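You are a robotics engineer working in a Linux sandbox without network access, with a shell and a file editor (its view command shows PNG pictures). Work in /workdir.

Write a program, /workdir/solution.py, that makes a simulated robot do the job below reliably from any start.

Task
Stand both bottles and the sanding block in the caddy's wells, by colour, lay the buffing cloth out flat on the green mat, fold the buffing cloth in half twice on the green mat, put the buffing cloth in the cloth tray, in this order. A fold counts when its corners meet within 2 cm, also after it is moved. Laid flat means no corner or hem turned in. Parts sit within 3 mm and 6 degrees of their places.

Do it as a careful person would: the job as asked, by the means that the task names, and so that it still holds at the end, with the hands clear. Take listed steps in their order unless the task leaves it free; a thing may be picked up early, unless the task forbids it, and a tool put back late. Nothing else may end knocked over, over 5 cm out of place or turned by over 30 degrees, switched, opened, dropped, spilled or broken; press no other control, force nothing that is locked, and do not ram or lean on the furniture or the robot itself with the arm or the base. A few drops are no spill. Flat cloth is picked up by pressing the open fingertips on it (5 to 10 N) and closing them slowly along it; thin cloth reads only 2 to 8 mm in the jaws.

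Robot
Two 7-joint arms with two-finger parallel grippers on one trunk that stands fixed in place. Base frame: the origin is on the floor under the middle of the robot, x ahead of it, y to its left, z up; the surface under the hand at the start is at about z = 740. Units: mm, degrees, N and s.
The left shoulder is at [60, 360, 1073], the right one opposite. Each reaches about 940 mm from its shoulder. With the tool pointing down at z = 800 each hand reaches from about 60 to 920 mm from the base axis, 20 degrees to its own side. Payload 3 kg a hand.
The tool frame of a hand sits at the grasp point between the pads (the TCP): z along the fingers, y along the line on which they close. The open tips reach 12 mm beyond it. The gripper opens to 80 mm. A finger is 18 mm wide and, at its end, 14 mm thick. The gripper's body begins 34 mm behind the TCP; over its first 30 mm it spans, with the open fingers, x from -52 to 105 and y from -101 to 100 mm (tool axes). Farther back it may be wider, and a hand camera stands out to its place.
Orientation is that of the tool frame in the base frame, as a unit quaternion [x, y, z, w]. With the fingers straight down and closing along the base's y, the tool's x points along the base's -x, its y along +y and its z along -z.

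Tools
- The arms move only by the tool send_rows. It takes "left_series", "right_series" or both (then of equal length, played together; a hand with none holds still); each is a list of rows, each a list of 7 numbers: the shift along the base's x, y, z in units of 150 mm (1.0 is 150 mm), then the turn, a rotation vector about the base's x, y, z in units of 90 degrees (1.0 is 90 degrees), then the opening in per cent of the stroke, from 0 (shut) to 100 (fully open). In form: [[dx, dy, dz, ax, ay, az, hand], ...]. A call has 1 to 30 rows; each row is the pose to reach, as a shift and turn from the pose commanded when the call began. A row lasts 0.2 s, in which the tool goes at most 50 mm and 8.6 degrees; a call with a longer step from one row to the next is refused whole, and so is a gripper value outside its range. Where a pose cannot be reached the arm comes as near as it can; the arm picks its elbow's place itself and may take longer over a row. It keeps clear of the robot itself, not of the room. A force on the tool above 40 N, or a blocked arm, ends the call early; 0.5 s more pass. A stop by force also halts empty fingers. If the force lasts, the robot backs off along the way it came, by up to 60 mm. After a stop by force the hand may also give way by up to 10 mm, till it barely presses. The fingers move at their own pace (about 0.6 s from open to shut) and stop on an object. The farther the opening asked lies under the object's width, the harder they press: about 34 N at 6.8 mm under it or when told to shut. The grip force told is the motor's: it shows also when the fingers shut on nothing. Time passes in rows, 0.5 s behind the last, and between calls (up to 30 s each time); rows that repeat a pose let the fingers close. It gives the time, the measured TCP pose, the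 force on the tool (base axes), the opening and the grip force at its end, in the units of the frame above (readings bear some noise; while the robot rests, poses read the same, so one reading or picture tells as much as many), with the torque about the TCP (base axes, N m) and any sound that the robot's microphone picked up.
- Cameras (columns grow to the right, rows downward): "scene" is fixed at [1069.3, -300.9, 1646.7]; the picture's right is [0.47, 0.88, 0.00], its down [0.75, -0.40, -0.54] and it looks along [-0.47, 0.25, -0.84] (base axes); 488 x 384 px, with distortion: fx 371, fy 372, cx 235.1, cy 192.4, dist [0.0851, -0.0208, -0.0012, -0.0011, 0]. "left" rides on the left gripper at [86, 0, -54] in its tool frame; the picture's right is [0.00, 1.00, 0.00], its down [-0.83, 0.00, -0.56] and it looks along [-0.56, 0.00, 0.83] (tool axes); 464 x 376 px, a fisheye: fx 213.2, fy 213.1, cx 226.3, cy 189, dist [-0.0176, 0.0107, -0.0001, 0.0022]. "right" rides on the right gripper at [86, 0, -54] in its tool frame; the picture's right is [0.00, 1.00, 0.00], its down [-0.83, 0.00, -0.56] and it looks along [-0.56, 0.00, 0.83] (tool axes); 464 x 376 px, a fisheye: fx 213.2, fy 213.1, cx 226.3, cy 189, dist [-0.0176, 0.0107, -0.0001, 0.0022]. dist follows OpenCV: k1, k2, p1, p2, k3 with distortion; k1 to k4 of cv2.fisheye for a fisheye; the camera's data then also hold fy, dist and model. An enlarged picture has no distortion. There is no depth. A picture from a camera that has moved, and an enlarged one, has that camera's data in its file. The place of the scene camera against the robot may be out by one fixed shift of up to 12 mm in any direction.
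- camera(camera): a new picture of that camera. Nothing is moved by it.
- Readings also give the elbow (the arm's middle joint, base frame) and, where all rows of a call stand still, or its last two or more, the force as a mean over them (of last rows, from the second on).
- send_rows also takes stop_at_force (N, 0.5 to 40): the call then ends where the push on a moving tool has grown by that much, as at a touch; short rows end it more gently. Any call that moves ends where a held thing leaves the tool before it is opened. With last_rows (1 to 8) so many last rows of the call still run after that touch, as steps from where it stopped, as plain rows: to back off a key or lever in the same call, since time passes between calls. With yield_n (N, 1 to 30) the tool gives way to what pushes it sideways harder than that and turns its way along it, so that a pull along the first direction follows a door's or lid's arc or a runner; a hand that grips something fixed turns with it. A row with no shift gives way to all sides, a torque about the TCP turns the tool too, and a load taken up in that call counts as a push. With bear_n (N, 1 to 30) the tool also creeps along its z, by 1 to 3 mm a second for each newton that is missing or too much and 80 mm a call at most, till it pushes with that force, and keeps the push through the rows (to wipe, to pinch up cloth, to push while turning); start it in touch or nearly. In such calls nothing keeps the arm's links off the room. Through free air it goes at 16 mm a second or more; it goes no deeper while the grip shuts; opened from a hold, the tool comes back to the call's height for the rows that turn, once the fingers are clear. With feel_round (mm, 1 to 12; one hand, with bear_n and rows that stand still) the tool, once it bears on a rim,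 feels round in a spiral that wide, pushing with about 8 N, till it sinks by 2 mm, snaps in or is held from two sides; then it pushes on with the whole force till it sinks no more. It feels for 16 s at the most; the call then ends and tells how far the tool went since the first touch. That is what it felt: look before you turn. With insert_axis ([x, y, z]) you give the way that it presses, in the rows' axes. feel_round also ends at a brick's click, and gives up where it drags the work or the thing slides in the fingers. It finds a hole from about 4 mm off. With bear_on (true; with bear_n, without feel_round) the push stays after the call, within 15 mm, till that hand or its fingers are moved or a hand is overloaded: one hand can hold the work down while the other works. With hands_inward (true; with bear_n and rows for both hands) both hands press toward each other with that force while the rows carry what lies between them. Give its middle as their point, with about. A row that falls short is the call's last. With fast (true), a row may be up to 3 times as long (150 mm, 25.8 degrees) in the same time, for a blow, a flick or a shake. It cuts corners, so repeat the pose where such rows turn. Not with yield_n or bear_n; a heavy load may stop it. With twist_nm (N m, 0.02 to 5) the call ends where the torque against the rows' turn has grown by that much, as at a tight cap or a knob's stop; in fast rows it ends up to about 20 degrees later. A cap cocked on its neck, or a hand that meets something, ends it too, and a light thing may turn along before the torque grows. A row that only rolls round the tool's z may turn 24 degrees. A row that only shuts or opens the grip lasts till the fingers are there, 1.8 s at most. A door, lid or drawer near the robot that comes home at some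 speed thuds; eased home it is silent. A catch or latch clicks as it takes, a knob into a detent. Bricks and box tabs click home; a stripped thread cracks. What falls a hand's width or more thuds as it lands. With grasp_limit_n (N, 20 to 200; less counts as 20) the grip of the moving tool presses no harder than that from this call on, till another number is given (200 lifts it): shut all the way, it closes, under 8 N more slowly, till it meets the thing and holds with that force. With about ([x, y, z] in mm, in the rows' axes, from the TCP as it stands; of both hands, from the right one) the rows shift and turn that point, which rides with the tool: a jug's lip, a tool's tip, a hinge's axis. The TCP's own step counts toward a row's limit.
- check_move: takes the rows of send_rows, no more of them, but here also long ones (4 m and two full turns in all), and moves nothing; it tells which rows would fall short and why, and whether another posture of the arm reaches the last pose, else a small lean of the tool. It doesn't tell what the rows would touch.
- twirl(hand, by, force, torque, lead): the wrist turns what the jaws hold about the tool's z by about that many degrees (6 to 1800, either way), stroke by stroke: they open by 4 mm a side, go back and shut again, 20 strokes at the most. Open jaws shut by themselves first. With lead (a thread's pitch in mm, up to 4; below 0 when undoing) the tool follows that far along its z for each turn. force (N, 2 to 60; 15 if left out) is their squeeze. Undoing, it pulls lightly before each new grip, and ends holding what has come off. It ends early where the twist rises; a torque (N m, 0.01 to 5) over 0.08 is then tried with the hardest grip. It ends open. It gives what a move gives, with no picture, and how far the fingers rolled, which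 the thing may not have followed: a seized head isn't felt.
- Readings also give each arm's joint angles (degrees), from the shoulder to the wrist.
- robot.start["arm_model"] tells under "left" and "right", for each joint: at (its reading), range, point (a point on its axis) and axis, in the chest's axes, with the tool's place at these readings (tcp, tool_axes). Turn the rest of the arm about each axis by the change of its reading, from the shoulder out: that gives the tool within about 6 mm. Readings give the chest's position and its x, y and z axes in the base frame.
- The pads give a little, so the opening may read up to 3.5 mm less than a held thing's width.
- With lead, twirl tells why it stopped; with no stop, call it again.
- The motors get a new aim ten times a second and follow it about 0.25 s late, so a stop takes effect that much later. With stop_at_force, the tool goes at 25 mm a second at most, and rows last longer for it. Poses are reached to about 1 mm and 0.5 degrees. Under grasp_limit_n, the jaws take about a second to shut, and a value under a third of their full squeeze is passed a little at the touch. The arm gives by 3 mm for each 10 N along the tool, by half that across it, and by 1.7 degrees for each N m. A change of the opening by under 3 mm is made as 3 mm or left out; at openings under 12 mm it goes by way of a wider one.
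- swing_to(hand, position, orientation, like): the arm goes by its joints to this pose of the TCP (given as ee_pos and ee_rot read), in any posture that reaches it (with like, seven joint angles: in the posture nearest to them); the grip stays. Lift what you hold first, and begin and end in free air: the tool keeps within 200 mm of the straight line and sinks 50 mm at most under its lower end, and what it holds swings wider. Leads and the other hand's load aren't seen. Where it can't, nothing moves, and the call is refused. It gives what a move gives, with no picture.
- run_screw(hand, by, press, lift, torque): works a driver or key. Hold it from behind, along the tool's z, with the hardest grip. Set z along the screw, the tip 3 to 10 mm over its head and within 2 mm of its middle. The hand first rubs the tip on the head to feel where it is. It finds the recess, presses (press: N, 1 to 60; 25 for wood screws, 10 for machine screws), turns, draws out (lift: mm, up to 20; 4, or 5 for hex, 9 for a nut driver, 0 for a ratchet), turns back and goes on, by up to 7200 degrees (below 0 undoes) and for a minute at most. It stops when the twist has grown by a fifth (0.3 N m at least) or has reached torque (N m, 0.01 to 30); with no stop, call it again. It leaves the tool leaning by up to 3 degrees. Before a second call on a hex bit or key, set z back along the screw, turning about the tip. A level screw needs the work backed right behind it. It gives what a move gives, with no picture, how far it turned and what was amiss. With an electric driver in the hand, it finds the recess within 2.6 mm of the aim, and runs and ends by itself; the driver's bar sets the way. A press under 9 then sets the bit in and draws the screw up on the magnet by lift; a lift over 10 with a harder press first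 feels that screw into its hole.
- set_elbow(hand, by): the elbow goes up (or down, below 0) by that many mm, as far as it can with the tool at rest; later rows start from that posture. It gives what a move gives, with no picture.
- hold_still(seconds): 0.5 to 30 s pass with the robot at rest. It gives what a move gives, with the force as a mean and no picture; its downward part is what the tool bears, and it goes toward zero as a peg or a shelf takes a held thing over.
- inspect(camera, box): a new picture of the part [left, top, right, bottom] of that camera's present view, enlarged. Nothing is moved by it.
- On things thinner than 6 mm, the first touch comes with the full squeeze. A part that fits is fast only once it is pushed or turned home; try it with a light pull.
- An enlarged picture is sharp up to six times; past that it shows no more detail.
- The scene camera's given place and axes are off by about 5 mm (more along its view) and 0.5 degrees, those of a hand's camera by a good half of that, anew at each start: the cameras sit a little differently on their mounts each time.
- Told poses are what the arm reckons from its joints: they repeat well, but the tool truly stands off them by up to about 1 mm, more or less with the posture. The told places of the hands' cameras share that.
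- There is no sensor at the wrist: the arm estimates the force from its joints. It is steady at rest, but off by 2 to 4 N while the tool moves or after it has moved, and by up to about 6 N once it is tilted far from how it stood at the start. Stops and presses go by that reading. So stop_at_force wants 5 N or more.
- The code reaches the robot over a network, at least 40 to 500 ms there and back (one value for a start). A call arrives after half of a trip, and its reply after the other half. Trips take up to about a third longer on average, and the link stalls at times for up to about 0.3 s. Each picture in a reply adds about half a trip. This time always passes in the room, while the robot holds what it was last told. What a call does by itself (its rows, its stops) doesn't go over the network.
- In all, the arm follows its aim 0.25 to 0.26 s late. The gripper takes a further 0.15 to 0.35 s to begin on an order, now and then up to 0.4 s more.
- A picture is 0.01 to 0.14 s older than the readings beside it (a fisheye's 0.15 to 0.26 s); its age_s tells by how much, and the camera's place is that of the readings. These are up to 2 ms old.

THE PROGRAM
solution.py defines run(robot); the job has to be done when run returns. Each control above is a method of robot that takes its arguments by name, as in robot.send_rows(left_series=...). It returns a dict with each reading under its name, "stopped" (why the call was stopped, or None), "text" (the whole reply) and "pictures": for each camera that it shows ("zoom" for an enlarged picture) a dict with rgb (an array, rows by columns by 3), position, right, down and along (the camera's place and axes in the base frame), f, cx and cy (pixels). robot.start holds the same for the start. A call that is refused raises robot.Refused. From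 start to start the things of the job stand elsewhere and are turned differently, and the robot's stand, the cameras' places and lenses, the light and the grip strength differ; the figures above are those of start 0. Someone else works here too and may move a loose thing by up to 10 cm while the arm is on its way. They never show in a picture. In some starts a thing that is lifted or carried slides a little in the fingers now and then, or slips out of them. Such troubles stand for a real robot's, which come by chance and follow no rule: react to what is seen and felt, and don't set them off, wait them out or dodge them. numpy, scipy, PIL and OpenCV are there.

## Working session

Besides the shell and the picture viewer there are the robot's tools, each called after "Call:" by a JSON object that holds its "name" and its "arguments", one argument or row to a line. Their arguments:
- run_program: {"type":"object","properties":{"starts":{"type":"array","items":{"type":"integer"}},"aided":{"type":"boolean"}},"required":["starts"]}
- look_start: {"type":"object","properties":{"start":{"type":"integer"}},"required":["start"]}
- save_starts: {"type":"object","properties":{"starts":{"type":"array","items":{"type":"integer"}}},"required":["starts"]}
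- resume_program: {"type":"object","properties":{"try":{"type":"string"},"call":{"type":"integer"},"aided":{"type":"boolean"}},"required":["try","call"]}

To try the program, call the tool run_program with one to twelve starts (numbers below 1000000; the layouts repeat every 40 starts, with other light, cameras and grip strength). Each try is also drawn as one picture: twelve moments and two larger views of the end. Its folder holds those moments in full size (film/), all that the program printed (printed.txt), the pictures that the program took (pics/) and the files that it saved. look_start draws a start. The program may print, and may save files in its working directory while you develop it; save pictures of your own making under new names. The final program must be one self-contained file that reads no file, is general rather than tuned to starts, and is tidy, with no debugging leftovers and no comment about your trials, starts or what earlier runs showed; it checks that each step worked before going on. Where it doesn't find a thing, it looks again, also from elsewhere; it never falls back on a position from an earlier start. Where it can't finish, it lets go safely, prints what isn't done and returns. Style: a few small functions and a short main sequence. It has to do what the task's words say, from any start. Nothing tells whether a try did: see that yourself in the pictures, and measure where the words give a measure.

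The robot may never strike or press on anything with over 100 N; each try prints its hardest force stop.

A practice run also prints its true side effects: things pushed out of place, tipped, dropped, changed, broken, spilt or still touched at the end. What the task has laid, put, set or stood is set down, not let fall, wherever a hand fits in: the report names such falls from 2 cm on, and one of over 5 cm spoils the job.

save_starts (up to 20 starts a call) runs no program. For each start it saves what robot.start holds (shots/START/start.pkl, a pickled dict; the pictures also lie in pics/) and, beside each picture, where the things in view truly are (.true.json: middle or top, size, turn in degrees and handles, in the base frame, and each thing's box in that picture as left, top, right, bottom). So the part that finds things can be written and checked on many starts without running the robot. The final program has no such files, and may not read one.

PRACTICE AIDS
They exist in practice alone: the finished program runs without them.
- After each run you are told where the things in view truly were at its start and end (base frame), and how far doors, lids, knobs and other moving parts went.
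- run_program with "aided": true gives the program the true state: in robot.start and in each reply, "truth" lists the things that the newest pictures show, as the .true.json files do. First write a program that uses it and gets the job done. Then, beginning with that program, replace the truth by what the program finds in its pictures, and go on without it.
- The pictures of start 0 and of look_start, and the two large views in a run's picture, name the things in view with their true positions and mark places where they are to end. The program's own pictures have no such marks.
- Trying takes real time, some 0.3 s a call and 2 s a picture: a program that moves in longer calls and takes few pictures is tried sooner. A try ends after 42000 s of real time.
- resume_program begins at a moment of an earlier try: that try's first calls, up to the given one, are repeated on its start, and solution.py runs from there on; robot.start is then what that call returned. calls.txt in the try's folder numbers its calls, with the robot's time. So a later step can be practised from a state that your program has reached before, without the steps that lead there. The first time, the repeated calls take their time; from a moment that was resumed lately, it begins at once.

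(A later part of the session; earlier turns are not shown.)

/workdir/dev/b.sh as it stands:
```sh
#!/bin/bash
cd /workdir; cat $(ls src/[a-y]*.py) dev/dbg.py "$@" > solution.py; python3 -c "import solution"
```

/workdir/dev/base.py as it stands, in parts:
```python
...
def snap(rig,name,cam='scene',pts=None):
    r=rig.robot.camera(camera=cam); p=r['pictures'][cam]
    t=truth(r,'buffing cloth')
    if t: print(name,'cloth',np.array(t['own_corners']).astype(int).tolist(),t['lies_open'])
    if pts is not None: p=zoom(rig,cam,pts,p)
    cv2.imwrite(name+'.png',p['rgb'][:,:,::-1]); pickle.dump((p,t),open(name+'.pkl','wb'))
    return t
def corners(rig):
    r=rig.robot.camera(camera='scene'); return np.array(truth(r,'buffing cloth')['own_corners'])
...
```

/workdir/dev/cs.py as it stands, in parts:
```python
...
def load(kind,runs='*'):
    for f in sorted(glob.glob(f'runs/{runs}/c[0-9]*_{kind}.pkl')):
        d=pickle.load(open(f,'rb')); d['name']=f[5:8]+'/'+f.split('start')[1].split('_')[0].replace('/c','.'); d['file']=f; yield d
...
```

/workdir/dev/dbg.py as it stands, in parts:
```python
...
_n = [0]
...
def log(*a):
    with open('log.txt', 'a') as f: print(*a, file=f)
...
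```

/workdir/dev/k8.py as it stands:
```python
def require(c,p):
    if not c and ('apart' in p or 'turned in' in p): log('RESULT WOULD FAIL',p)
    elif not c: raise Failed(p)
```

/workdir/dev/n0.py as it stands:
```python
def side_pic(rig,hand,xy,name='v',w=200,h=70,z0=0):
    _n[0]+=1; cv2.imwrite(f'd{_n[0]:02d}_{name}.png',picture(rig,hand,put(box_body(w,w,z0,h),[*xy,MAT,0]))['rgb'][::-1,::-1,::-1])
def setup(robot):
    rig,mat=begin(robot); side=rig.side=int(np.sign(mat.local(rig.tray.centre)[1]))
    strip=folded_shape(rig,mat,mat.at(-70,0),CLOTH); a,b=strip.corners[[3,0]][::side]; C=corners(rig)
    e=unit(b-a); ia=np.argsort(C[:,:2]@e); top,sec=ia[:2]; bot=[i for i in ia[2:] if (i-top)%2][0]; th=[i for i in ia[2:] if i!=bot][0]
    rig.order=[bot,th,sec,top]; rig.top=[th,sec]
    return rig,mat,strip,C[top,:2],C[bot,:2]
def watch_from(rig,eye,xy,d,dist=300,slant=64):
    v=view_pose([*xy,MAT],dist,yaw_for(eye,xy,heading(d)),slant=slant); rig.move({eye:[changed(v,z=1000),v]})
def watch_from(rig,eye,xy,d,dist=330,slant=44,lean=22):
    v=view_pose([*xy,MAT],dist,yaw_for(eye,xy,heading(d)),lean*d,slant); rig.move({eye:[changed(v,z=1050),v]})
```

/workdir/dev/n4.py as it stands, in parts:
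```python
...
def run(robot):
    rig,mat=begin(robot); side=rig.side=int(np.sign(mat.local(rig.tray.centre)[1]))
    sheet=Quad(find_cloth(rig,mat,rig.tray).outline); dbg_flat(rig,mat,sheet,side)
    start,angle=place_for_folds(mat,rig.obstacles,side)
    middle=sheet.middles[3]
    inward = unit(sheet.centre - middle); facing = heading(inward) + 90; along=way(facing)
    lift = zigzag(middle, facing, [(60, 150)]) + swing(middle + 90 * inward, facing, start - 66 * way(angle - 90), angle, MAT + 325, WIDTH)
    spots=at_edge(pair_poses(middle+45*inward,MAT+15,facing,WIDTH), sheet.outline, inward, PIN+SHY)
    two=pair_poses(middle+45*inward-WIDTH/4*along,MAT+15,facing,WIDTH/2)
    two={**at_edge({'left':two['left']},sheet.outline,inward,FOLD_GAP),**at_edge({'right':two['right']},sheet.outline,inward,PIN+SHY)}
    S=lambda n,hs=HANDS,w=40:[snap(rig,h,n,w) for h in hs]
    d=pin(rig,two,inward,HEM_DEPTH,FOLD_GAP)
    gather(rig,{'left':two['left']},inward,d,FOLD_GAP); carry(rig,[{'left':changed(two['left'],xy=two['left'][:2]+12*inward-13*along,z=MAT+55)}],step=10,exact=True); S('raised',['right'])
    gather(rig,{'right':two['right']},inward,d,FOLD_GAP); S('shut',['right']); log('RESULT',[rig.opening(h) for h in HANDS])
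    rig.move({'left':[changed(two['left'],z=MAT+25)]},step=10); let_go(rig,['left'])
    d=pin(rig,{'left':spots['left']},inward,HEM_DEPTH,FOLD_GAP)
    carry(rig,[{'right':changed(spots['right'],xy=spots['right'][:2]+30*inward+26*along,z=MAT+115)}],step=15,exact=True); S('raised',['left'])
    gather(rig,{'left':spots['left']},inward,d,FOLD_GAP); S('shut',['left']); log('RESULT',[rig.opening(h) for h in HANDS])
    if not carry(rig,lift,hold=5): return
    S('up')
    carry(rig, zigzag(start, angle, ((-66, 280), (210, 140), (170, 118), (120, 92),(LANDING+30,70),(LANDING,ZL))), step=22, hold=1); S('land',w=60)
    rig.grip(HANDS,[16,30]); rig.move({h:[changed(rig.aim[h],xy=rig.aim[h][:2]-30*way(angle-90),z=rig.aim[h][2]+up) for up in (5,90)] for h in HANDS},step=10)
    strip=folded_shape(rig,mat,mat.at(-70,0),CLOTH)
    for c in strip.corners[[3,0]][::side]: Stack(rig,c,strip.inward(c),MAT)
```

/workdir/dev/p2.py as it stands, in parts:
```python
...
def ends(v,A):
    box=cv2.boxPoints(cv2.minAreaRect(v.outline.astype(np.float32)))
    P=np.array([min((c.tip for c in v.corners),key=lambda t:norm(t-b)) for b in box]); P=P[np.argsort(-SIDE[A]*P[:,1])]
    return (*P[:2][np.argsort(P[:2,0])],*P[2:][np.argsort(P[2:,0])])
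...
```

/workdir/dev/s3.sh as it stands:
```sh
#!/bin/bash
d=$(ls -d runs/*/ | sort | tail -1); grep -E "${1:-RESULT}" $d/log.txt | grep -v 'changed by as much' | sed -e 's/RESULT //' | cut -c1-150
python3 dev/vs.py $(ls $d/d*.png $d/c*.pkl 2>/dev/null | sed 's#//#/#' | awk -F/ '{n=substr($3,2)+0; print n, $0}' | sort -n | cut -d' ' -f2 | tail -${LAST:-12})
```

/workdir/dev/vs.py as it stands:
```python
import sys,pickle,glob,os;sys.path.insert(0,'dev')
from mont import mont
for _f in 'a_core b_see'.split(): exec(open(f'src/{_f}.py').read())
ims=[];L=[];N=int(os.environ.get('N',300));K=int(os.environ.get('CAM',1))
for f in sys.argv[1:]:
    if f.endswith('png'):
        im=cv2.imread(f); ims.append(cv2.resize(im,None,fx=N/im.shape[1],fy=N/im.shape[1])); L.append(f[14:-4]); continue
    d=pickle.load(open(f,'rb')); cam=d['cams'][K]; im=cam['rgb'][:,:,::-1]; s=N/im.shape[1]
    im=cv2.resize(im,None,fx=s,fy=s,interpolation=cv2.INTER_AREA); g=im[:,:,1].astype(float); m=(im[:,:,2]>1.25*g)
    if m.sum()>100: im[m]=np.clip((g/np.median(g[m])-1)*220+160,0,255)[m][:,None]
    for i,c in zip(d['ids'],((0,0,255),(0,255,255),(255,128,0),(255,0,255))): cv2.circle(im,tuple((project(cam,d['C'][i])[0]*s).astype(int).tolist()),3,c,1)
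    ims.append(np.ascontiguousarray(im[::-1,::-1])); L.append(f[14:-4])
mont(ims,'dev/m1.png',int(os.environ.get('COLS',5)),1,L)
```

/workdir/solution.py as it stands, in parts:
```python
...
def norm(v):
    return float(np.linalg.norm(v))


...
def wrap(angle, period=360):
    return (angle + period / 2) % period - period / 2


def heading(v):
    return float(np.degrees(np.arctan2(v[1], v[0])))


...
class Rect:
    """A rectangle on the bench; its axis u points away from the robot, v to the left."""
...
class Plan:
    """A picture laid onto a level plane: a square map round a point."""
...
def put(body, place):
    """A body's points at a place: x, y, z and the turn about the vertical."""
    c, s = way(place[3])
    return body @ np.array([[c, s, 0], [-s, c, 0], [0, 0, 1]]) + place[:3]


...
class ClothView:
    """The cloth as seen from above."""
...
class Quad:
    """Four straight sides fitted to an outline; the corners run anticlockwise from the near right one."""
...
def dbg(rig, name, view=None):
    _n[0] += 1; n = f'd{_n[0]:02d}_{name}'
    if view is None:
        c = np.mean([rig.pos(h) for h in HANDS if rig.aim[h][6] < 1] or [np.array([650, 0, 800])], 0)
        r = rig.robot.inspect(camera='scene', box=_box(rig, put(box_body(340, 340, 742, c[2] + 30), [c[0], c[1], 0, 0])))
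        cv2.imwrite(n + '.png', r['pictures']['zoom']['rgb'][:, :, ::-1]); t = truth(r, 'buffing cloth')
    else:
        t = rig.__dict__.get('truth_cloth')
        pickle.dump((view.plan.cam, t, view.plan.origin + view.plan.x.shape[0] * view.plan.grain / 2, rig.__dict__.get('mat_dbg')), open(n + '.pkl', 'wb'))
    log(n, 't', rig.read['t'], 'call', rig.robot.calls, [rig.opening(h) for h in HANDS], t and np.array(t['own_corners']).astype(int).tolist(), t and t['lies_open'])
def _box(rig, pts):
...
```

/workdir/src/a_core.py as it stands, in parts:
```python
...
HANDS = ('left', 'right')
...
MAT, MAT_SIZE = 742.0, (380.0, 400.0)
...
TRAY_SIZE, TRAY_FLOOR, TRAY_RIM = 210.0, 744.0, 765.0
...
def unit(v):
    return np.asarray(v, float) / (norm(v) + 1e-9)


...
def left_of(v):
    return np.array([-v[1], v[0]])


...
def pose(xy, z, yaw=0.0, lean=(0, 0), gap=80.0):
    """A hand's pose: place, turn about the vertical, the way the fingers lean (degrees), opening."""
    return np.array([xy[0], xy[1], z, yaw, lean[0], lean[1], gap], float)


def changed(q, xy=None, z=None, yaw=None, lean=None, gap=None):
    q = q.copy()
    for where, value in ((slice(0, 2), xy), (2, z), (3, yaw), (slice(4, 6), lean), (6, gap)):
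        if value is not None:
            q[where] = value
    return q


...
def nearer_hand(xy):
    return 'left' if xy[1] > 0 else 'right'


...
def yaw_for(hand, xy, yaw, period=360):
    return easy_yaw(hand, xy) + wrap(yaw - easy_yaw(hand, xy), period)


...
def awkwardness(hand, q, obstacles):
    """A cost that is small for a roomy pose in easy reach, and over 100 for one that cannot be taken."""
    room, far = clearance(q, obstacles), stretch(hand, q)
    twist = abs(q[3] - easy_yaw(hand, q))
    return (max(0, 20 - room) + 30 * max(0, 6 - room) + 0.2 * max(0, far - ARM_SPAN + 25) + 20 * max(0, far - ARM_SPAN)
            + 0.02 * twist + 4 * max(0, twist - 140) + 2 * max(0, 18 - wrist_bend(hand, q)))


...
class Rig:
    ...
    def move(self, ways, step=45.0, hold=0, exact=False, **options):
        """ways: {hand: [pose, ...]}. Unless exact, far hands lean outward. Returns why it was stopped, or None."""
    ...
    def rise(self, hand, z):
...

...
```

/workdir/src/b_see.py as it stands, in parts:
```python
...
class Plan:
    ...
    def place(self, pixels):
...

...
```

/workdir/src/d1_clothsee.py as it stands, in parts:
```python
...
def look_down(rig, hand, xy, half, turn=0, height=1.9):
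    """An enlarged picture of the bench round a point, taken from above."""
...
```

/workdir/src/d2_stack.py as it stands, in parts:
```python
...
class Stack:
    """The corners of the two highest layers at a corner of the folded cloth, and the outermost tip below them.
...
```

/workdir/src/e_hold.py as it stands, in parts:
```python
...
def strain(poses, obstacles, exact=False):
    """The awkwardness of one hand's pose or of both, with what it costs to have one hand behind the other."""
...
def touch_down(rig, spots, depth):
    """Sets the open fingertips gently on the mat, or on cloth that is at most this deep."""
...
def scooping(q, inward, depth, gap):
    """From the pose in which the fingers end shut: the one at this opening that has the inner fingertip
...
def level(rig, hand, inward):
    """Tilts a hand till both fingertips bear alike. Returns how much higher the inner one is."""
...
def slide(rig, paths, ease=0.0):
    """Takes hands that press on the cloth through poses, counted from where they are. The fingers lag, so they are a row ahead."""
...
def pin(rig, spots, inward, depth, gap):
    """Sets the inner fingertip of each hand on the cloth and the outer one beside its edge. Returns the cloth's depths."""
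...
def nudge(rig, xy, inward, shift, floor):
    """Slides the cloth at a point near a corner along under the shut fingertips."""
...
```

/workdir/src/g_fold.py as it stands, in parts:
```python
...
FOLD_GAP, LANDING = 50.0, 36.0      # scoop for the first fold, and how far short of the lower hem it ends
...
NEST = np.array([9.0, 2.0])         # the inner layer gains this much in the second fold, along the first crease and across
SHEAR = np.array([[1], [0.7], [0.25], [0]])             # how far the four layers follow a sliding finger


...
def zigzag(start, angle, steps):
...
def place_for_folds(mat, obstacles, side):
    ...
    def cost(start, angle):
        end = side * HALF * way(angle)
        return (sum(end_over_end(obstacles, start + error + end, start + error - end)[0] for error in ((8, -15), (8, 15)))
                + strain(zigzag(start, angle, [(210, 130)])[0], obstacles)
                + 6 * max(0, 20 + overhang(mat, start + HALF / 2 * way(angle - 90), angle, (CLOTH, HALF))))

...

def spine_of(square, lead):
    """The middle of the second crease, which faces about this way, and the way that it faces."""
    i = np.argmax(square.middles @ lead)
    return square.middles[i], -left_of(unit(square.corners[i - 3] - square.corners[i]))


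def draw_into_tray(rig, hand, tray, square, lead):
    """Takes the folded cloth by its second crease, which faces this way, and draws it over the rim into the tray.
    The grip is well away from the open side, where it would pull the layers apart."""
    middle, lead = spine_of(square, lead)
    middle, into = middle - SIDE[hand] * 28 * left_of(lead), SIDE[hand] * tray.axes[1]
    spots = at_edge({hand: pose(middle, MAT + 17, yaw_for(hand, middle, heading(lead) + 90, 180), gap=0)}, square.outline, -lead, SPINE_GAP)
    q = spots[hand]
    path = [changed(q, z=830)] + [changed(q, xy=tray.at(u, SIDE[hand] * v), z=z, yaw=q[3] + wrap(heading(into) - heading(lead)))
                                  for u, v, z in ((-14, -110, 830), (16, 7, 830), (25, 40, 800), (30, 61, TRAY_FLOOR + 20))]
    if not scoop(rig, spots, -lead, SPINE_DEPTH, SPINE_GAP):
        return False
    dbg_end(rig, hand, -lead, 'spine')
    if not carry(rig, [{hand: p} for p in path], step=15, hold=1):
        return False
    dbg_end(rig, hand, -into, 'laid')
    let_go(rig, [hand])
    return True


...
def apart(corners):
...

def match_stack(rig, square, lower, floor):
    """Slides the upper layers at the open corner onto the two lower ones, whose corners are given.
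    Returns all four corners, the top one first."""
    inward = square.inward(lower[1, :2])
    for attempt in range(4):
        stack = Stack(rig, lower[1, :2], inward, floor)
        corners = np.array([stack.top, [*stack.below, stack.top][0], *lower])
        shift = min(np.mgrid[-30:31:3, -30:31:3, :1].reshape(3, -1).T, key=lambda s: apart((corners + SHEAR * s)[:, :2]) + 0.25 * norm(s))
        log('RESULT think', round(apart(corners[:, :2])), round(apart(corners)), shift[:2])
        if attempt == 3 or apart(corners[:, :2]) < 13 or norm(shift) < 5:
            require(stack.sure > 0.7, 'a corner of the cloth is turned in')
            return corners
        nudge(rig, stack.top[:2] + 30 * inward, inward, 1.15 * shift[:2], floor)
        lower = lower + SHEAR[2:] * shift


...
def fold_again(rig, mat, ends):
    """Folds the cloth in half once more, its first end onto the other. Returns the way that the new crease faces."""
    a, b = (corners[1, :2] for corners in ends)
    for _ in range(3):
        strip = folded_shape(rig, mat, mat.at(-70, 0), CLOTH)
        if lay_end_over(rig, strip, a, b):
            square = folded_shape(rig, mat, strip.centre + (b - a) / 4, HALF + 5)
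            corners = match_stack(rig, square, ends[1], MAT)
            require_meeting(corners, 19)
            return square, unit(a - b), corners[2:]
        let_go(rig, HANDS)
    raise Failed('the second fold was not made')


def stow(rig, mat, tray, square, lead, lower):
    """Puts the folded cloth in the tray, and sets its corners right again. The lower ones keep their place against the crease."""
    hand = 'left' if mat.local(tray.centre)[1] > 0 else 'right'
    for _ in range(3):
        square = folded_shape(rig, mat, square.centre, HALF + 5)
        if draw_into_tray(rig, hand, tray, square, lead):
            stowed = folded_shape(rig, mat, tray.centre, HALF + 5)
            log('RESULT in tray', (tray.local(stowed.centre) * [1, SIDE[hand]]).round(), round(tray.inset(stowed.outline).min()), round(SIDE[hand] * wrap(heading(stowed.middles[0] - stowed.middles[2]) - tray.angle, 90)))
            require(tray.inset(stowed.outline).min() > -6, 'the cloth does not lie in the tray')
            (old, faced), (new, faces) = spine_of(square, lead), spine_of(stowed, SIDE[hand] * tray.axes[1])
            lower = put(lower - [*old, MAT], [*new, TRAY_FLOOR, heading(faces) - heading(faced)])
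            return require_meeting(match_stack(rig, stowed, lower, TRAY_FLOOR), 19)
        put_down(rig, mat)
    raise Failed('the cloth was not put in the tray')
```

Call:
{"name": "resume_program", "arguments": {
  "try": "156_start0",
  "call": 161,
  "aided": true
}}

```text
start 0: the program ran to its end; ended at 447 s after 39 calls; force stops 2, the hardest at 54 N; side effects: buffing cloth is still touched; picture: runs/166_start0/film.png
truly, at the start (base frame, mm): polish bottle middle [852.0, -316.0, 790.0], turned -155.0 degrees; sealant bottle middle [525.0, -319.0, 786.0], turned 58.0 degrees; sanding block middle [676.0, -437.0, 763.0], turned -91.0 degrees; buffing cloth middle [568.0, 45.0, 763.0], its own corners [[608.0, -19.0, 743.0], [663.0, 52.0, 767.0], [519.0, 28.0, 743.0], [504.0, -41.0, 753.0]], 22% lying open; green mat top [609.0, -15.0, 742.0], turned 90.0 degrees; cloth tray top [691.0, 353.0, 744.0], turned 73.0 degrees; polishing caddy middle [680.0, -285.0, 754.0], turned -180.0 degrees; red plug middle [583.0, -530.0, 746.0], turned 90.0 degrees; right lamp cluster middle [485.0, -601.0, 804.0], turned 90.0 degrees; red plug middle [583.0, -580.0, 746.0], turned 90.0 degrees; red test lead middle [702.0, -555.0, 742.0]; cloth tray middle [691.0, 353.0, 752.0], turned 73.0 degrees; blue plug middle [583.0, -630.0, 746.0], turned 90.0 degrees; blue plug middle [583.0, -680.0, 746.0], turned 90.0 degrees
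truly, at the end (base frame, mm): polish bottle middle [742.0, -285.0, 798.0], turned -51.0 degrees; sealant bottle middle [684.0, -285.0, 794.0], turned 30.0 degrees; sanding block middle [623.0, -286.0, 771.0], turned 1.0 degrees; buffing cloth middle [423.0, -117.0, 865.0], its own corners [[356.0, -156.0, 818.0], [404.0, -153.0, 1070.0], [340.0, -188.0, 786.0], [540.0, -35.0, 743.0]], 24% lying open; green mat top [609.0, -15.0, 742.0], turned 90.0 degrees; cloth tray top [691.0, 353.0, 744.0], turned 73.0 degrees
```

```bash
cd /workdir; N=320 COLS=5 dev/s3.sh 'RESULT|STOP|depth'
```

```text
flat [292. 296.] 5 6 0.96 757.0 call 5 real 3
  STOP call 17 stopped in row 7 (left hand): the force on the tool passed its limit at 54 N (the readings are from after the stop); the commanded pose
[2.3, 1.7]
  STOP call 35 stopped in row 8 (left hand): the force on the tool passed its limit at 54 N (the readings are from after the stop); the commanded pose
[0.0, 1.7]
```

View /workdir/dev/m1.png

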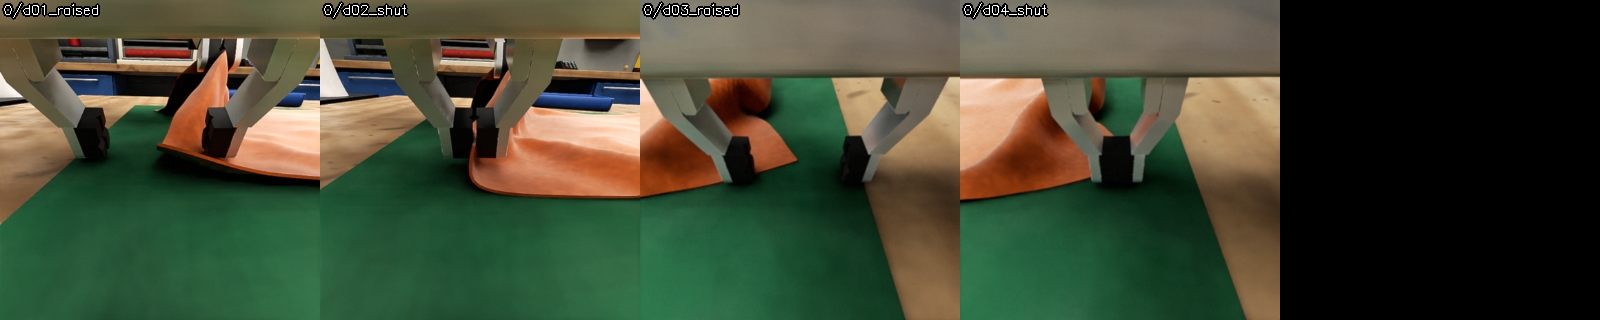

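```bash
cd /workdir; python3 - <<'EOF'
s=open('dev/n4.py').read()
s=s.replace("""    d=pin(rig,{'left':spots['left']},inward""","""    rig.move({'left':[changed(spots['left'],z=MAT+120,gap=50)]}); snap(rig,'left','hover',150)
    C=corners(rig); c=C[np.argmax(C[:,:2]@(along-inward)),:2]; log('RESULT moved',((c-middle)@along).round(),((c-middle)@inward).round())
    spots['left']=changed(spots['left'],xy=c-30*along+PIN*inward)
    d=pin(rig,{'left':spots['left']},inward""")
s=s.replace("+30*inward+26*along,z=MAT+115","+30*inward+24*along,z=MAT+115")
open('dev/n4.py','w').write(s)
EOF
dev/b.sh dev/q.py dev/k8.py dev/n0.py dev/n4.py; rm dev/m1.png; grep -E '^d0' runs/166_start0/log.txt | cut -c1-170
```

```text
d01_raised call 21 [2.3, 49.6] [[512.0, -23.0, 798.0], [462.0, -129.0, 758.0]] [[456, 93, 743], [464, -150, 756], [750, -144, 743], [748, 130, 743]]
d02_shut call 24 [2.3, 1.7] [[512.0, -23.0, 797.0], [482.0, -129.0, 762.0]] [[456, 93, 743], [482, -151, 760], [750, -144, 743], [748, 130, 743]]
d03_raised call 34 [50.2, 1.7] [[456.0, 107.0, 755.0], [516.0, -102.0, 857.0]] [[455, 93, 743], [517, -124, 861], [750, -144, 743], [748, 130, 743]]
d04_shut call 38 [0.0, 1.7] [[464.0, 108.0, 758.0], [516.0, -102.0, 857.0]] [[452, 92, 743], [517, -124, 861], [750, -144, 743], [744, 133, 743]]
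```

Call:
{"name": "resume_program", "arguments": {
  "try": "156_start0",
  "call": 161,
  "aided": true
}}

```text
start 0: the program ran to its end; ended at 452 s after 43 calls; force stops 2, the hardest at 52 N; side effects: buffing cloth is still touched; picture: runs/167_start0/film.png
truly, at the start (base frame, mm): polish bottle middle [852.0, -316.0, 790.0], turned -155.0 degrees; sealant bottle middle [525.0, -319.0, 786.0], turned 58.0 degrees; sanding block middle [676.0, -437.0, 763.0], turned -91.0 degrees; buffing cloth middle [568.0, 45.0, 763.0], its own corners [[608.0, -19.0, 743.0], [663.0, 52.0, 767.0], [519.0, 28.0, 743.0], [504.0, -41.0, 753.0]], 22% lying open; green mat top [609.0, -15.0, 742.0], turned 90.0 degrees; cloth tray top [691.0, 353.0, 744.0], turned 73.0 degrees; polishing caddy middle [680.0, -285.0, 754.0], turned -180.0 degrees; red plug middle [583.0, -530.0, 746.0], turned 90.0 degrees; right lamp cluster middle [485.0, -601.0, 804.0], turned 90.0 degrees; red plug middle [583.0, -580.0, 746.0], turned 90.0 degrees; red test lead middle [702.0, -555.0, 742.0]; cloth tray middle [691.0, 353.0, 752.0], turned 73.0 degrees; blue plug middle [583.0, -630.0, 746.0], turned 90.0 degrees; blue plug middle [583.0, -680.0, 746.0], turned 90.0 degrees
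truly, at the end (base frame, mm): polish bottle middle [742.0, -285.0, 798.0], turned -51.0 degrees; sealant bottle middle [684.0, -285.0, 794.0], turned 30.0 degrees; sanding block middle [623.0, -286.0, 771.0], turned 1.0 degrees; buffing cloth middle [423.0, -117.0, 866.0], its own corners [[354.0, -158.0, 821.0], [404.0, -151.0, 1072.0], [341.0, -189.0, 789.0], [539.0, -34.0, 743.0]], 23% lying open; green mat top [609.0, -15.0, 742.0], turned 90.0 degrees; cloth tray top [691.0, 353.0, 744.0], turned 73.0 degrees
```

```bash
cd /workdir; N=320 COLS=6 dev/s3.sh 'RESULT|STOP|depth'
```

```text
flat [292. 296.] 5 6 0.96 757.0 call 5 real 3
  STOP call 19 stopped in row 6 (left hand): the force on the tool passed its limit at 52 N (the readings are from after the stop); the commanded pose
[2.3, 1.9]
moved 102.0 1.0
  STOP call 39 stopped in row 7 (left hand): the force on the tool passed its limit at 49 N (the readings are from after the stop); the commanded pose
[0.0, 1.9]
```

View /workdir/dev/m1.png

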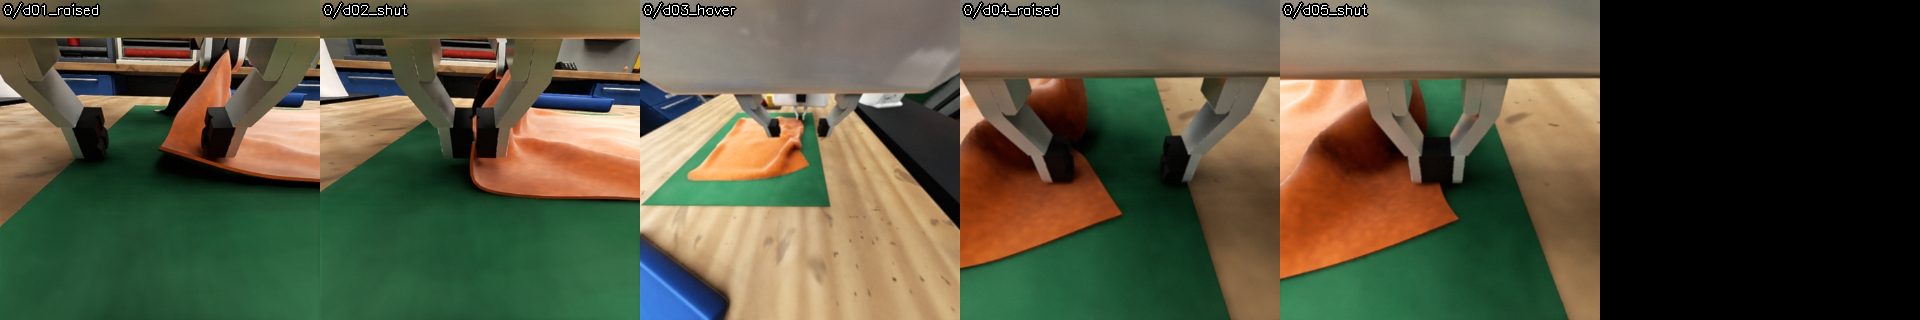

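```bash
cd /workdir; grep -h 'in tray' runs/163_start*/log.txt | cut -c16- | tr '\n' ';'; echo; grep -h -E 'RESULT (square|tray)' runs/163_start{0,12,15,17,5,14,1}/log.txt | sed -e 's/RESULT //' -e 's/=.*seen/|/' -e 's/@.*//' | awk 'NR%2==1'; grep -h 'RESULT strip' runs/163_start5/log.txt; tail -12 runs/163_start6/log.txt | cut -c1-150
```

```text
[ 15. -12.] -4 10;[-5. 14.] 6 -5;[11. -7.] 2 6;[15. 14.] 10 5;[2. 8.] 18 -2;[10. -4.] 8 9;[2. 8.] 17 0;[9. 7.] 14 7;[-5. 12.] 16 -5;[-3.  6.] 16 -4;
square 2,-2,1 34,14,5 -11,16,15 | 33,11,3(40) 33,12,5(89) -10,12,12(64) 
tray 2,-3,0 21,6,24 -7,14,17 | 19,5,-1(-1) 18,6,21(55) -11,16,12(88) 
square 14,-1,0 -11,22,0 -1,12,19 | 17,1,7(69) 12,26,29(-78) 0,7,16(59) 
tray 15,-5,4 -6,26,0 -8,-1,12 | 17,0,15(64) -7,28,4(88) -9,-0,13(89) 
square -7,3,11 26,-13,0 11,-12,20 | 2,1,3(66) 27,-12,4(79) 4,-6,16(76) 
tray -6,1,13 19,-24,0 -8,-17,17 | -11,2,13(64) 19,-22,3(77) -17,-12,13(81) 
square -4,-2,2 -3,20,3 -9,2,22 | -2,18,5(36) -2,19,6(74) -14,2,21(73) 
square 6,9,4 -31,-2,16 -9,-12,21 | 14,11,22(54) 2,-4,15(64) -7,-16,13(87) 
square 10,21,0 -21,20,15 -4,10,22 | 9,22,3(88) 12,24,13(74) -2,5,10(87) 
tray 6,19,1 -27,22,16 -19,7,25 | 6,21,4(93) -2,17,5(83) -15,2,11(86) 
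square -17,8,3 12,9,0 3,-1,4 | 12,9,3(46) 13,10,4(92) 18,15,29(78) 
tray -31,2,3 5,1,1 -8,-1,4 | 6,1,4(43) 6,-0,3(90) -7,2,10(91) 
square 0,-5,2 13,-6,2 4,-8,6 | 14,-5,6(47) 13,-6,4(87) 3,-9,6(94) 
tray 2,-4,1 5,-8,4 -24,3,7 | 1,-4,3(62) 5,-8,6(77) -24,3,8(94) 
RESULT stripA 33,-20,3  | given -1,-0 seen -1,1,3(84) -1,-26,3(72) 6,-30,11(87) @ 346
RESULT stripA 35,4,0  | given -1,-0 seen -1,1,4(44) -1,0,3(93) 7,2,9(94) @ 355
RESULT stripB 4,6,3  | given -1,2 seen 3,5,5(43) 4,6,5(45) 4,5,5(96) @ 360
  level left -1.09
  level left -0.56
  level left -0.53
  level left -0.26
  level right 0.73
  level right 0.04
  STOP call 265 stopped in row 12 (left hand): the held thing left the tool; the commanded pose is now the measured one
  shut [2.6, 2.4] call 266
  corners [613.  -6.] [ 544. -297.] [-2.  3.]
  corners [612.  -6.] [ 544. -297.] [-1.  0.]
  NO ROOM left [637.0, -56.0, 764.0, -103.0, -0.0, -2.0, 0.0]
RESULT FAILED the first fold was not made real 1099
```

```bash
cd /workdir; cat > /tmp/t2.py <<'EOF'
import sys,glob,pickle; sys.path.insert(0,'.')
import solution as S; from solution import *
S.log=lambda *a:None
E=[]
for d in sorted(glob.glob('runs/163_start*')+glob.glob('runs/156_start*')+glob.glob('runs/153_start*')):
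    t=sorted(glob.glob(d+'/c*_tray.pkl'))
    if not t: continue
    n=int(t[0].split('/c')[-1][:3]); D=pickle.load(open(t[0],'rb')); fs=[f for f in sorted(glob.glob(d+'/d*_s.pkl')) if int(f.split('/d')[-1][:-6])<n][-2:]
    R=[]
    for f in fs:
        cam,T,xy,m=pickle.load(open(f,'rb')); q=Quad(ClothView(Plan(cam,xy,180,MAT+2),Rect(*m)).outline)
        b=np.array(T['own_corners'])[D['order'][:2],:2].mean(0); C=np.roll(q.corners,-np.linalg.norm(q.corners-b,axis=1).argmin(),0)
        if (C[0]-C[1])@D['e']<(C[0]-C[3])@D['e']: C=C[[0,3,2,1]]
        R.append((C,b))   # C0 open, C1 spine/open side, C2 spine/crease, C3 crease/end
    (C,b),(K,k)=R; h=lambda i,j:wrap(heading(K[i]-K[j])-heading(C[i]-C[j])); row=[]
    for org,ang in (((1,2),h(1,2)),((1,2),(h(1,2)+h(3,2)+h(0,1))/3),((1,),(h(3,2)+h(0,1))/2),((1,2,3),(h(1,2)+h(3,2)+h(0,1))/3),((0,1,2,3),(h(1,2)+h(3,2)+h(0,1)+h(0,3))/4),((0,),h(0,1))):
        p=put(np.r_[b-C[list(org)].mean(0),0],[*K[list(org)].mean(0),0,ang])[:2]-k; row+=[p@D['e'],p@D['o']]
    E.append(row)
E=np.array(E); print(len(E)); print(np.median(E,0).round(1)); print(E.std(0).round(1)); print(np.percentile(np.abs(E-np.median(E,0)),80,axis=0).round(1))
EOF
python3 /tmp/t2.py
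```

```text
25
[-4.9  0.9 -4.6 -0.7 -4.8 -4.4 -6.6 -0.9 -3.4 -2.3 -0.1 -1.9]
[3.4 5.7 3.2 3.8 3.4 4.5 4.4 3.6 3.2 4.  5.4 4.8]
[3.9 8.7 4.5 5.  4.1 7.1 5.  5.1 4.3 5.  7.3 7.5]
```

```bash
cd /workdir; cat > /tmp/e2.py <<'EOF'
import sys; sys.path.insert(0,'dev'); from ed import *
fn('g_fold','spine_of','''def spine_of(square, lead):
    """The middle of the second crease, which faces about this way, and the way that it faces."""
    middles = np.roll(square.middles, -np.argmax(square.middles @ lead), axis=0)
    return middles[0], unit(middles[0] - middles[2] + left_of(middles[3] - middles[1]))
''')
sub('g_fold',"[*new, TRAY_FLOOR,","[*(new - 4 * faces), TRAY_FLOOR,")
sub('g_fold',"SHEAR = np.array([[1], [0.7], [0.25], [0]])             # how far the four layers follow a sliding finger\n","")
sub('g_fold',"((-14, -110, 830), (16, 7, 830), (25, 40, 800), (30, 61, TRAY_FLOOR + 20))","((-8, -110, 830), (22, 15, 830), (31, 48, 800), (36, 68, TRAY_FLOOR + 20))")
fn('g_fold','match_stack','''def outer_tips(rig, mat, xy, floor):
    """The corners that stick out of the folded cloth round a place."""
    view = ClothView(Plan(look_down(rig, nearer_hand(xy), xy, 100), xy, 100, floor + 3, 0.7), mat)
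    tips = [np.array([*c.tip, floor + 3]) for c in view.corners if c.sharpness < 128 and norm(c.tip - xy) < 50]
    dbg_tips(rig, view, tips)
    return tips


def match_stack(rig, mat, square, lower, floor):
    """Slides the top layer, and any that sticks out, onto the two lower corners, which are given.
    Returns all the corners that are known."""
    goal = lower[:, :2].mean(0)
    inward = square.inward(goal)
    for attempt in range(7):
        stack, tips = Stack(rig, goal, inward, floor), outer_tips(rig, mat, goal, floor)
        corners = np.array([stack.top, *stack.below[:1], *tips, *lower])
        top, tip = stack.top[:2], max(tips + [stack.top], key=lambda t: norm(t[:2] - goal))[:2]
        log('RESULT think', round(apart(corners[:, :2])), round(apart(corners)))
        if attempt == 6 or apart(corners[:, :2]) < 12 + attempt / 2 or max(norm(top - goal), norm(tip - goal)) < 7:
            require(stack.sure > 0.7, 'a corner of the cloth is turned in')
            return corners
        if norm(top - goal) > min(8, norm(tip - goal) - 1):
            nudge(rig, top + 26 * inward, inward, 1.1 * (goal - top), floor)
        else:
            nudge(rig, tip + 2 * unit(tip - goal), unit(goal - tip), goal - tip, floor)
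''')
sub('g_fold',"match_stack(rig, square, ends[1], MAT)","match_stack(rig, mat, square, ends[1], MAT)")
sub('g_fold',"match_stack(rig, stowed, lower","match_stack(rig, mat, stowed, lower")
sub('g_fold','''                + strain(zigzag(start, angle, [(210, 130)])[0], obstacles)
''','''                + sum(strain(s, obstacles) for s in zigzag(start - end / 12, angle, [(210, 130), (LANDING, 22)]))
''')
EOF
python3 /tmp/e2.py; cat >> dev/q.py <<'EOF'
def dbg_tips(rig,view,tips):
    _n[0]+=1; p=view.plan; im=p.rgb[:,:,::-1].copy(); px=lambda k:tuple(((np.array(k[:2])-p.origin)/p.grain).astype(int).tolist())
    for i,c in zip(rig.order,((0,0,255),(0,255,255),(255,128,0),(255,0,255))): cv2.circle(im,px(corners(rig)[i]),2,c,1)
    for t in tips: cv2.drawMarker(im,px(t),(255,255,255),0,5)
    cv2.imwrite(f'd{_n[0]:02d}_tips.png',im[50:-50,50:-50])
EOF
cat > dev/n5.py <<'EOF'
END_LANDING=20
def run(robot):
    rig,mat,strip,a,b=setup(robot); C=corners(rig)[rig.order]
    folded=fold_again(rig,mat,[C[[2,3]],C[[1,0]]]); stow(rig,mat,rig.tray,*folded)
EOF
dev/b.sh dev/q.py dev/k8.py dev/n0.py dev/n5.py; rm dev/m1.png
```

```text
(no output)
```

Call:
{"name": "resume_program", "arguments": {
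  "try": "156_start0",
  "call": 220,
  "aided": true
}}

```text
start 0: the program ran to its end; ended at 739 s after 126 calls; force stops 0; side effects: none; picture: runs/168_start0/film.png
truly, at the start (base frame, mm): polish bottle middle [852.0, -316.0, 790.0], turned -155.0 degrees; sealant bottle middle [525.0, -319.0, 786.0], turned 58.0 degrees; sanding block middle [676.0, -437.0, 763.0], turned -91.0 degrees; buffing cloth middle [568.0, 45.0, 763.0], its own corners [[608.0, -19.0, 743.0], [663.0, 52.0, 767.0], [519.0, 28.0, 743.0], [504.0, -41.0, 753.0]], 22% lying open; green mat top [609.0, -15.0, 742.0], turned 90.0 degrees; cloth tray top [691.0, 353.0, 744.0], turned 73.0 degrees; polishing caddy middle [680.0, -285.0, 754.0], turned -180.0 degrees; red plug middle [583.0, -530.0, 746.0], turned 90.0 degrees; right lamp cluster middle [485.0, -601.0, 804.0], turned 90.0 degrees; red plug middle [583.0, -580.0, 746.0], turned 90.0 degrees; red test lead middle [702.0, -555.0, 742.0]; cloth tray middle [691.0, 353.0, 752.0], turned 73.0 degrees; blue plug middle [583.0, -630.0, 746.0], turned 90.0 degrees; blue plug middle [583.0, -680.0, 746.0], turned 90.0 degrees
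truly, at the end (base frame, mm): polish bottle middle [742.0, -285.0, 798.0], turned -51.0 degrees; sealant bottle middle [684.0, -285.0, 794.0], turned 30.0 degrees; sanding block middle [623.0, -286.0, 771.0], turned 1.0 degrees; buffing cloth middle [709.0, 362.0, 751.0], its own corners [[632.0, 297.0, 748.0], [628.0, 319.0, 749.0], [622.0, 315.0, 746.0], [627.0, 307.0, 750.0]], 25% lying open; green mat top [609.0, -15.0, 742.0], turned 90.0 degrees; cloth tray top [691.0, 353.0, 744.0], turned 73.0 degrees; cloth tray middle [691.0, 353.0, 752.0], turned 73.0 degrees; right lamp cluster middle [485.0, -601.0, 804.0], turned 90.0 degrees
```

```bash
cd /workdir; LAST=18 N=280 COLS=6 dev/s3.sh 'RESULT (sq|tray|think|in tr|fold2|laid)|STOP|nudge|NO ROOM' | sed 's/ seen.*//'
```

```text
  STOP call 22 stopped in row 11 (left hand): the held thing left the tool; the commanded pose is now the measured one
fold2 right 117 2.3 2.9 30 @ 30
square 2,-7,2 23,-8,4 8,-7,10 =25/25 | given 1,-3
think 24 25
  nudge [-7. 20.] 2.2 -0.7 1.2
square 7,-8,2 27,-6,2 9,-3,8 =28/28 | given 12,-8
think 22 33
  nudge [14. 18.] 4.9 -0.2 2.5
square 6,-10,2 19,-8,3 10,-3,5 =21/21 | given 10,-8
think 10 13
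laid -4,-7,1 12,-11,1 -2,-2,5 w3.4
in tray [13. 11.] 10 5
tray -3,-8,2 14,-10,2 -0,-1,6 =17/18 | given 9,-9
think 17 18
  nudge [  6. -11.] 5.9 0.1 2.9
tray -3,-8,1 17,-13,1 7,-7,4 =21/21 | given 10,-8
think 13 13
  nudge [-4.  8.] 4.4 -0.1 1.7
tray -6,-4,2 13,-9,1 2,-0,4 =19/19 | given 10,-8
think 15 15
  nudge [ 9. -8.] 5.6 0.5 3.3
tray -5,-5,3 16,-13,2 7,-7,4 =22/22 | given 10,-8
think 11 12
```

View /workdir/dev/m1.png

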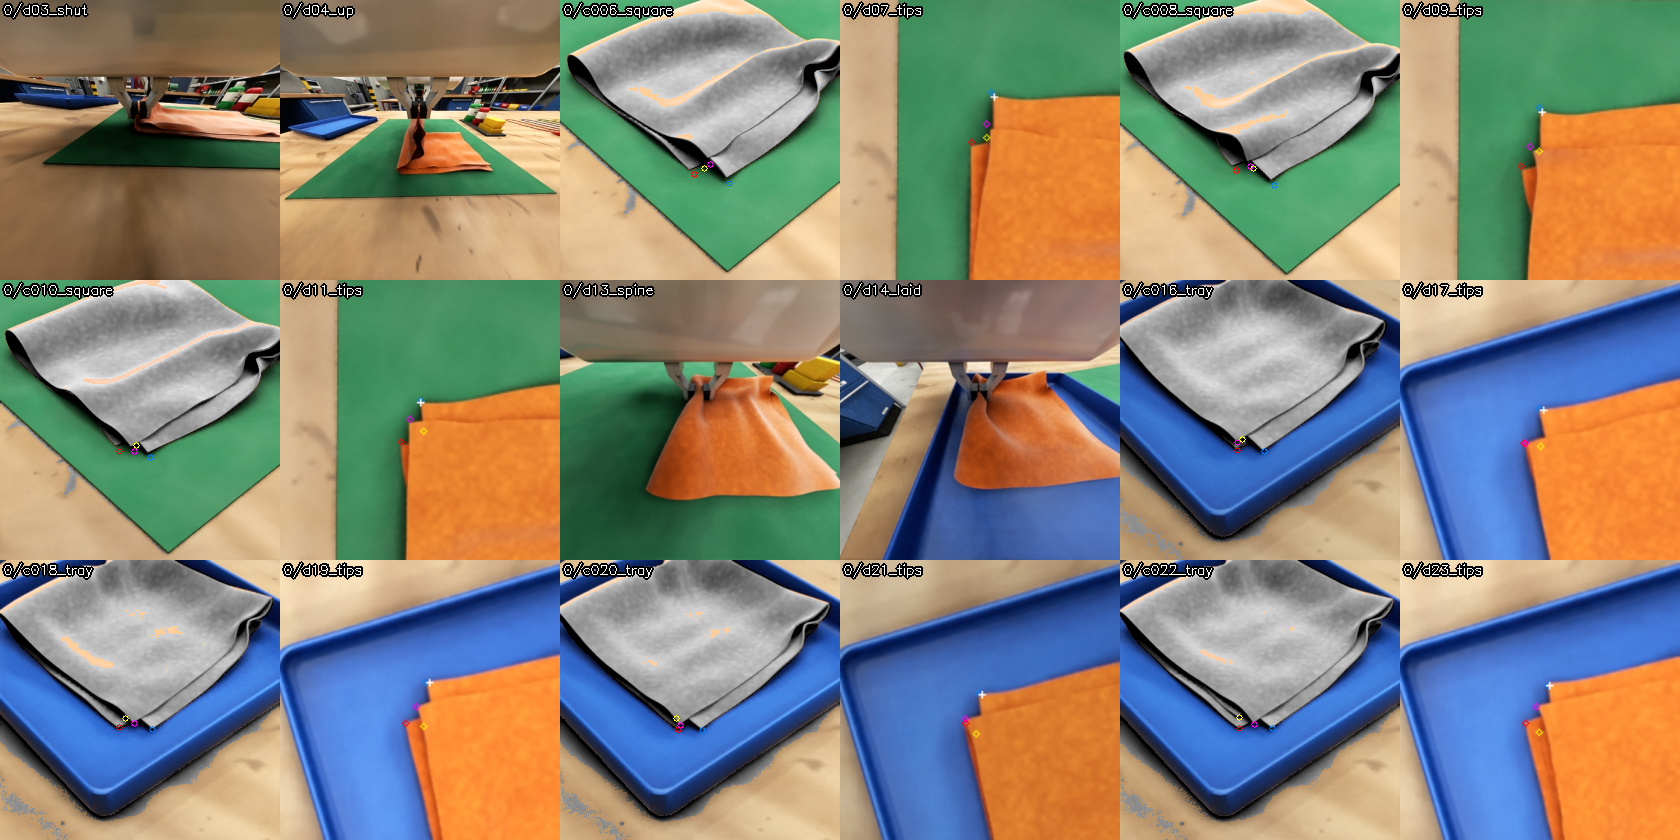

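```bash
cd /workdir; cat > dev/n5.py <<'EOF'
END_LANDING=44
def draw_up(rig, top, tip, inward):
    out, span = unit(tip - top), min(norm(tip - top), 40)
    xy = tip - 6 * out + 17 * (inward @ left_of(out)) * left_of(out)
    cost, hand, q = min(((awkwardness(h, scooping(q, out, 0, span + 10), rig.obstacles) + abs(tilt) + 9 * (h != nearer_hand(xy)), h, q)
                        for h, turn, tilt in itertools.product(HANDS, (90, -90), (0, 15, -15))
                        for q in [pose(xy, 0, yaw_for(h, xy, heading(out) + turn), tilt * left_of(out), 0)]), key=first)
    if touch_down(rig, {hand: scooping(q, out, -1.5, span + 10)}, 6):
        depth = level(rig, hand, out); snap(rig,hand,'pin',40); log('RESULT depth',round(depth,1),round(cost))
        slide(rig, {hand: [scooping(q, out, depth, g) for g in np.linspace(span + 10, 14, 6)]}); snap(rig,hand,'drawn',40)
    rig.rise(hand, MAT + 80); rig.aim[hand][6]=80
def match_stack(rig, mat, square, lower, floor):
    goal = lower[:, :2].mean(0); inward = square.inward(goal)
    for i in range(3):
        Stack(rig, goal, inward, floor); C=corners(rig)[rig.order][:,:2]
        if i==2 or norm(C[2]-C[3])<9: break
        draw_up(rig,C[3],C[2],inward)
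    return np.vstack([lower,lower])
def run(robot):
    rig,mat,strip,a,b=setup(robot); C=corners(rig)[rig.order]
    folded=fold_again(rig,mat,[C[[2,3]],C[[1,0]]]); stow(rig,mat,rig.tray,*folded)
EOF
dev/b.sh dev/q.py dev/k8.py dev/n0.py dev/n5.py; rm dev/m1.png
```

```text
(no output)
```

Call:
{"name": "resume_program", "arguments": {
  "try": "156_start0",
  "call": 220,
  "aided": true
}}

```text
start 0: the program ran to its end; ended at 750 s after 135 calls; force stops 0; side effects: none; picture: runs/169_start0/film.png
truly, at the start (base frame, mm): polish bottle middle [852.0, -316.0, 790.0], turned -155.0 degrees; sealant bottle middle [525.0, -319.0, 786.0], turned 58.0 degrees; sanding block middle [676.0, -437.0, 763.0], turned -91.0 degrees; buffing cloth middle [568.0, 45.0, 763.0], its own corners [[608.0, -19.0, 743.0], [663.0, 52.0, 767.0], [519.0, 28.0, 743.0], [504.0, -41.0, 753.0]], 22% lying open; green mat top [609.0, -15.0, 742.0], turned 90.0 degrees; cloth tray top [691.0, 353.0, 744.0], turned 73.0 degrees; polishing caddy middle [680.0, -285.0, 754.0], turned -180.0 degrees; red plug middle [583.0, -530.0, 746.0], turned 90.0 degrees; right lamp cluster middle [485.0, -601.0, 804.0], turned 90.0 degrees; red plug middle [583.0, -580.0, 746.0], turned 90.0 degrees; red test lead middle [702.0, -555.0, 742.0]; cloth tray middle [691.0, 353.0, 752.0], turned 73.0 degrees; blue plug middle [583.0, -630.0, 746.0], turned 90.0 degrees; blue plug middle [583.0, -680.0, 746.0], turned 90.0 degrees
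truly, at the end (base frame, mm): polish bottle middle [742.0, -285.0, 798.0], turned -51.0 degrees; sealant bottle middle [684.0, -285.0, 794.0], turned 30.0 degrees; sanding block middle [623.0, -286.0, 771.0], turned 1.0 degrees; buffing cloth middle [708.0, 360.0, 750.0], its own corners [[638.0, 294.0, 751.0], [630.0, 301.0, 754.0], [618.0, 304.0, 750.0], [636.0, 305.0, 755.0]], 25% lying open; green mat top [609.0, -15.0, 742.0], turned 90.0 degrees; cloth tray top [691.0, 353.0, 744.0], turned 73.0 degrees; cloth tray middle [691.0, 353.0, 752.0], turned 73.0 degrees; right lamp cluster middle [485.0, -601.0, 804.0], turned 90.0 degrees
```

```bash
cd /workdir; LAST=18 N=280 COLS=6 dev/s3.sh 'RESULT (sq|tray|depth|in tr|fold2|laid)|STOP|nudge|NO ROOM' | sed 's/ seen.*//'
```

```text
  STOP call 22 stopped in row 11 (left hand): the held thing left the tool; the commanded pose is now the measured one
fold2 right 110 2.5 3.0 30 @ 30
square 2,-7,6 7,-12,4 -8,-3,12 =17/19 | given 1,-3
depth -0.3 10
square 2,-6,1 8,-12,-1 -2,-3,5 =14/15 | given 1,-3
depth 0.5 10
  STOP call 80 stopped in row 6 (left hand): the held thing left the tool; the commanded pose is now the measured one
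square 2,-6,1 9,-12,-1 0,-5,4 =15/15 | given 1,-3
  STOP call 96 stopped in row 11 (left hand): the held thing left the tool; the commanded pose is now the measured one
laid -0,-15,3 4,-24,-1 -11,-19,3 w3.2
in tray [15. 13.] 1 8
tray 1,-13,2 6,-21,1 -8,-16,4 =21/21 | given 8,-10
depth -1.4 5
  STOP call 116 stopped in row 6 (left hand): the held thing left the tool; the commanded pose is now the measured one
tray 1,-14,4 6,-22,1 -6,-17,6 =22/22 | given 8,-10
depth -1.4 4
  STOP call 129 stopped in row 6 (left hand): the held thing left the tool; the commanded pose is now the measured one
tray 1,-12,4 6,-22,1 -5,-17,5 =22/22 | given 7,-9
```

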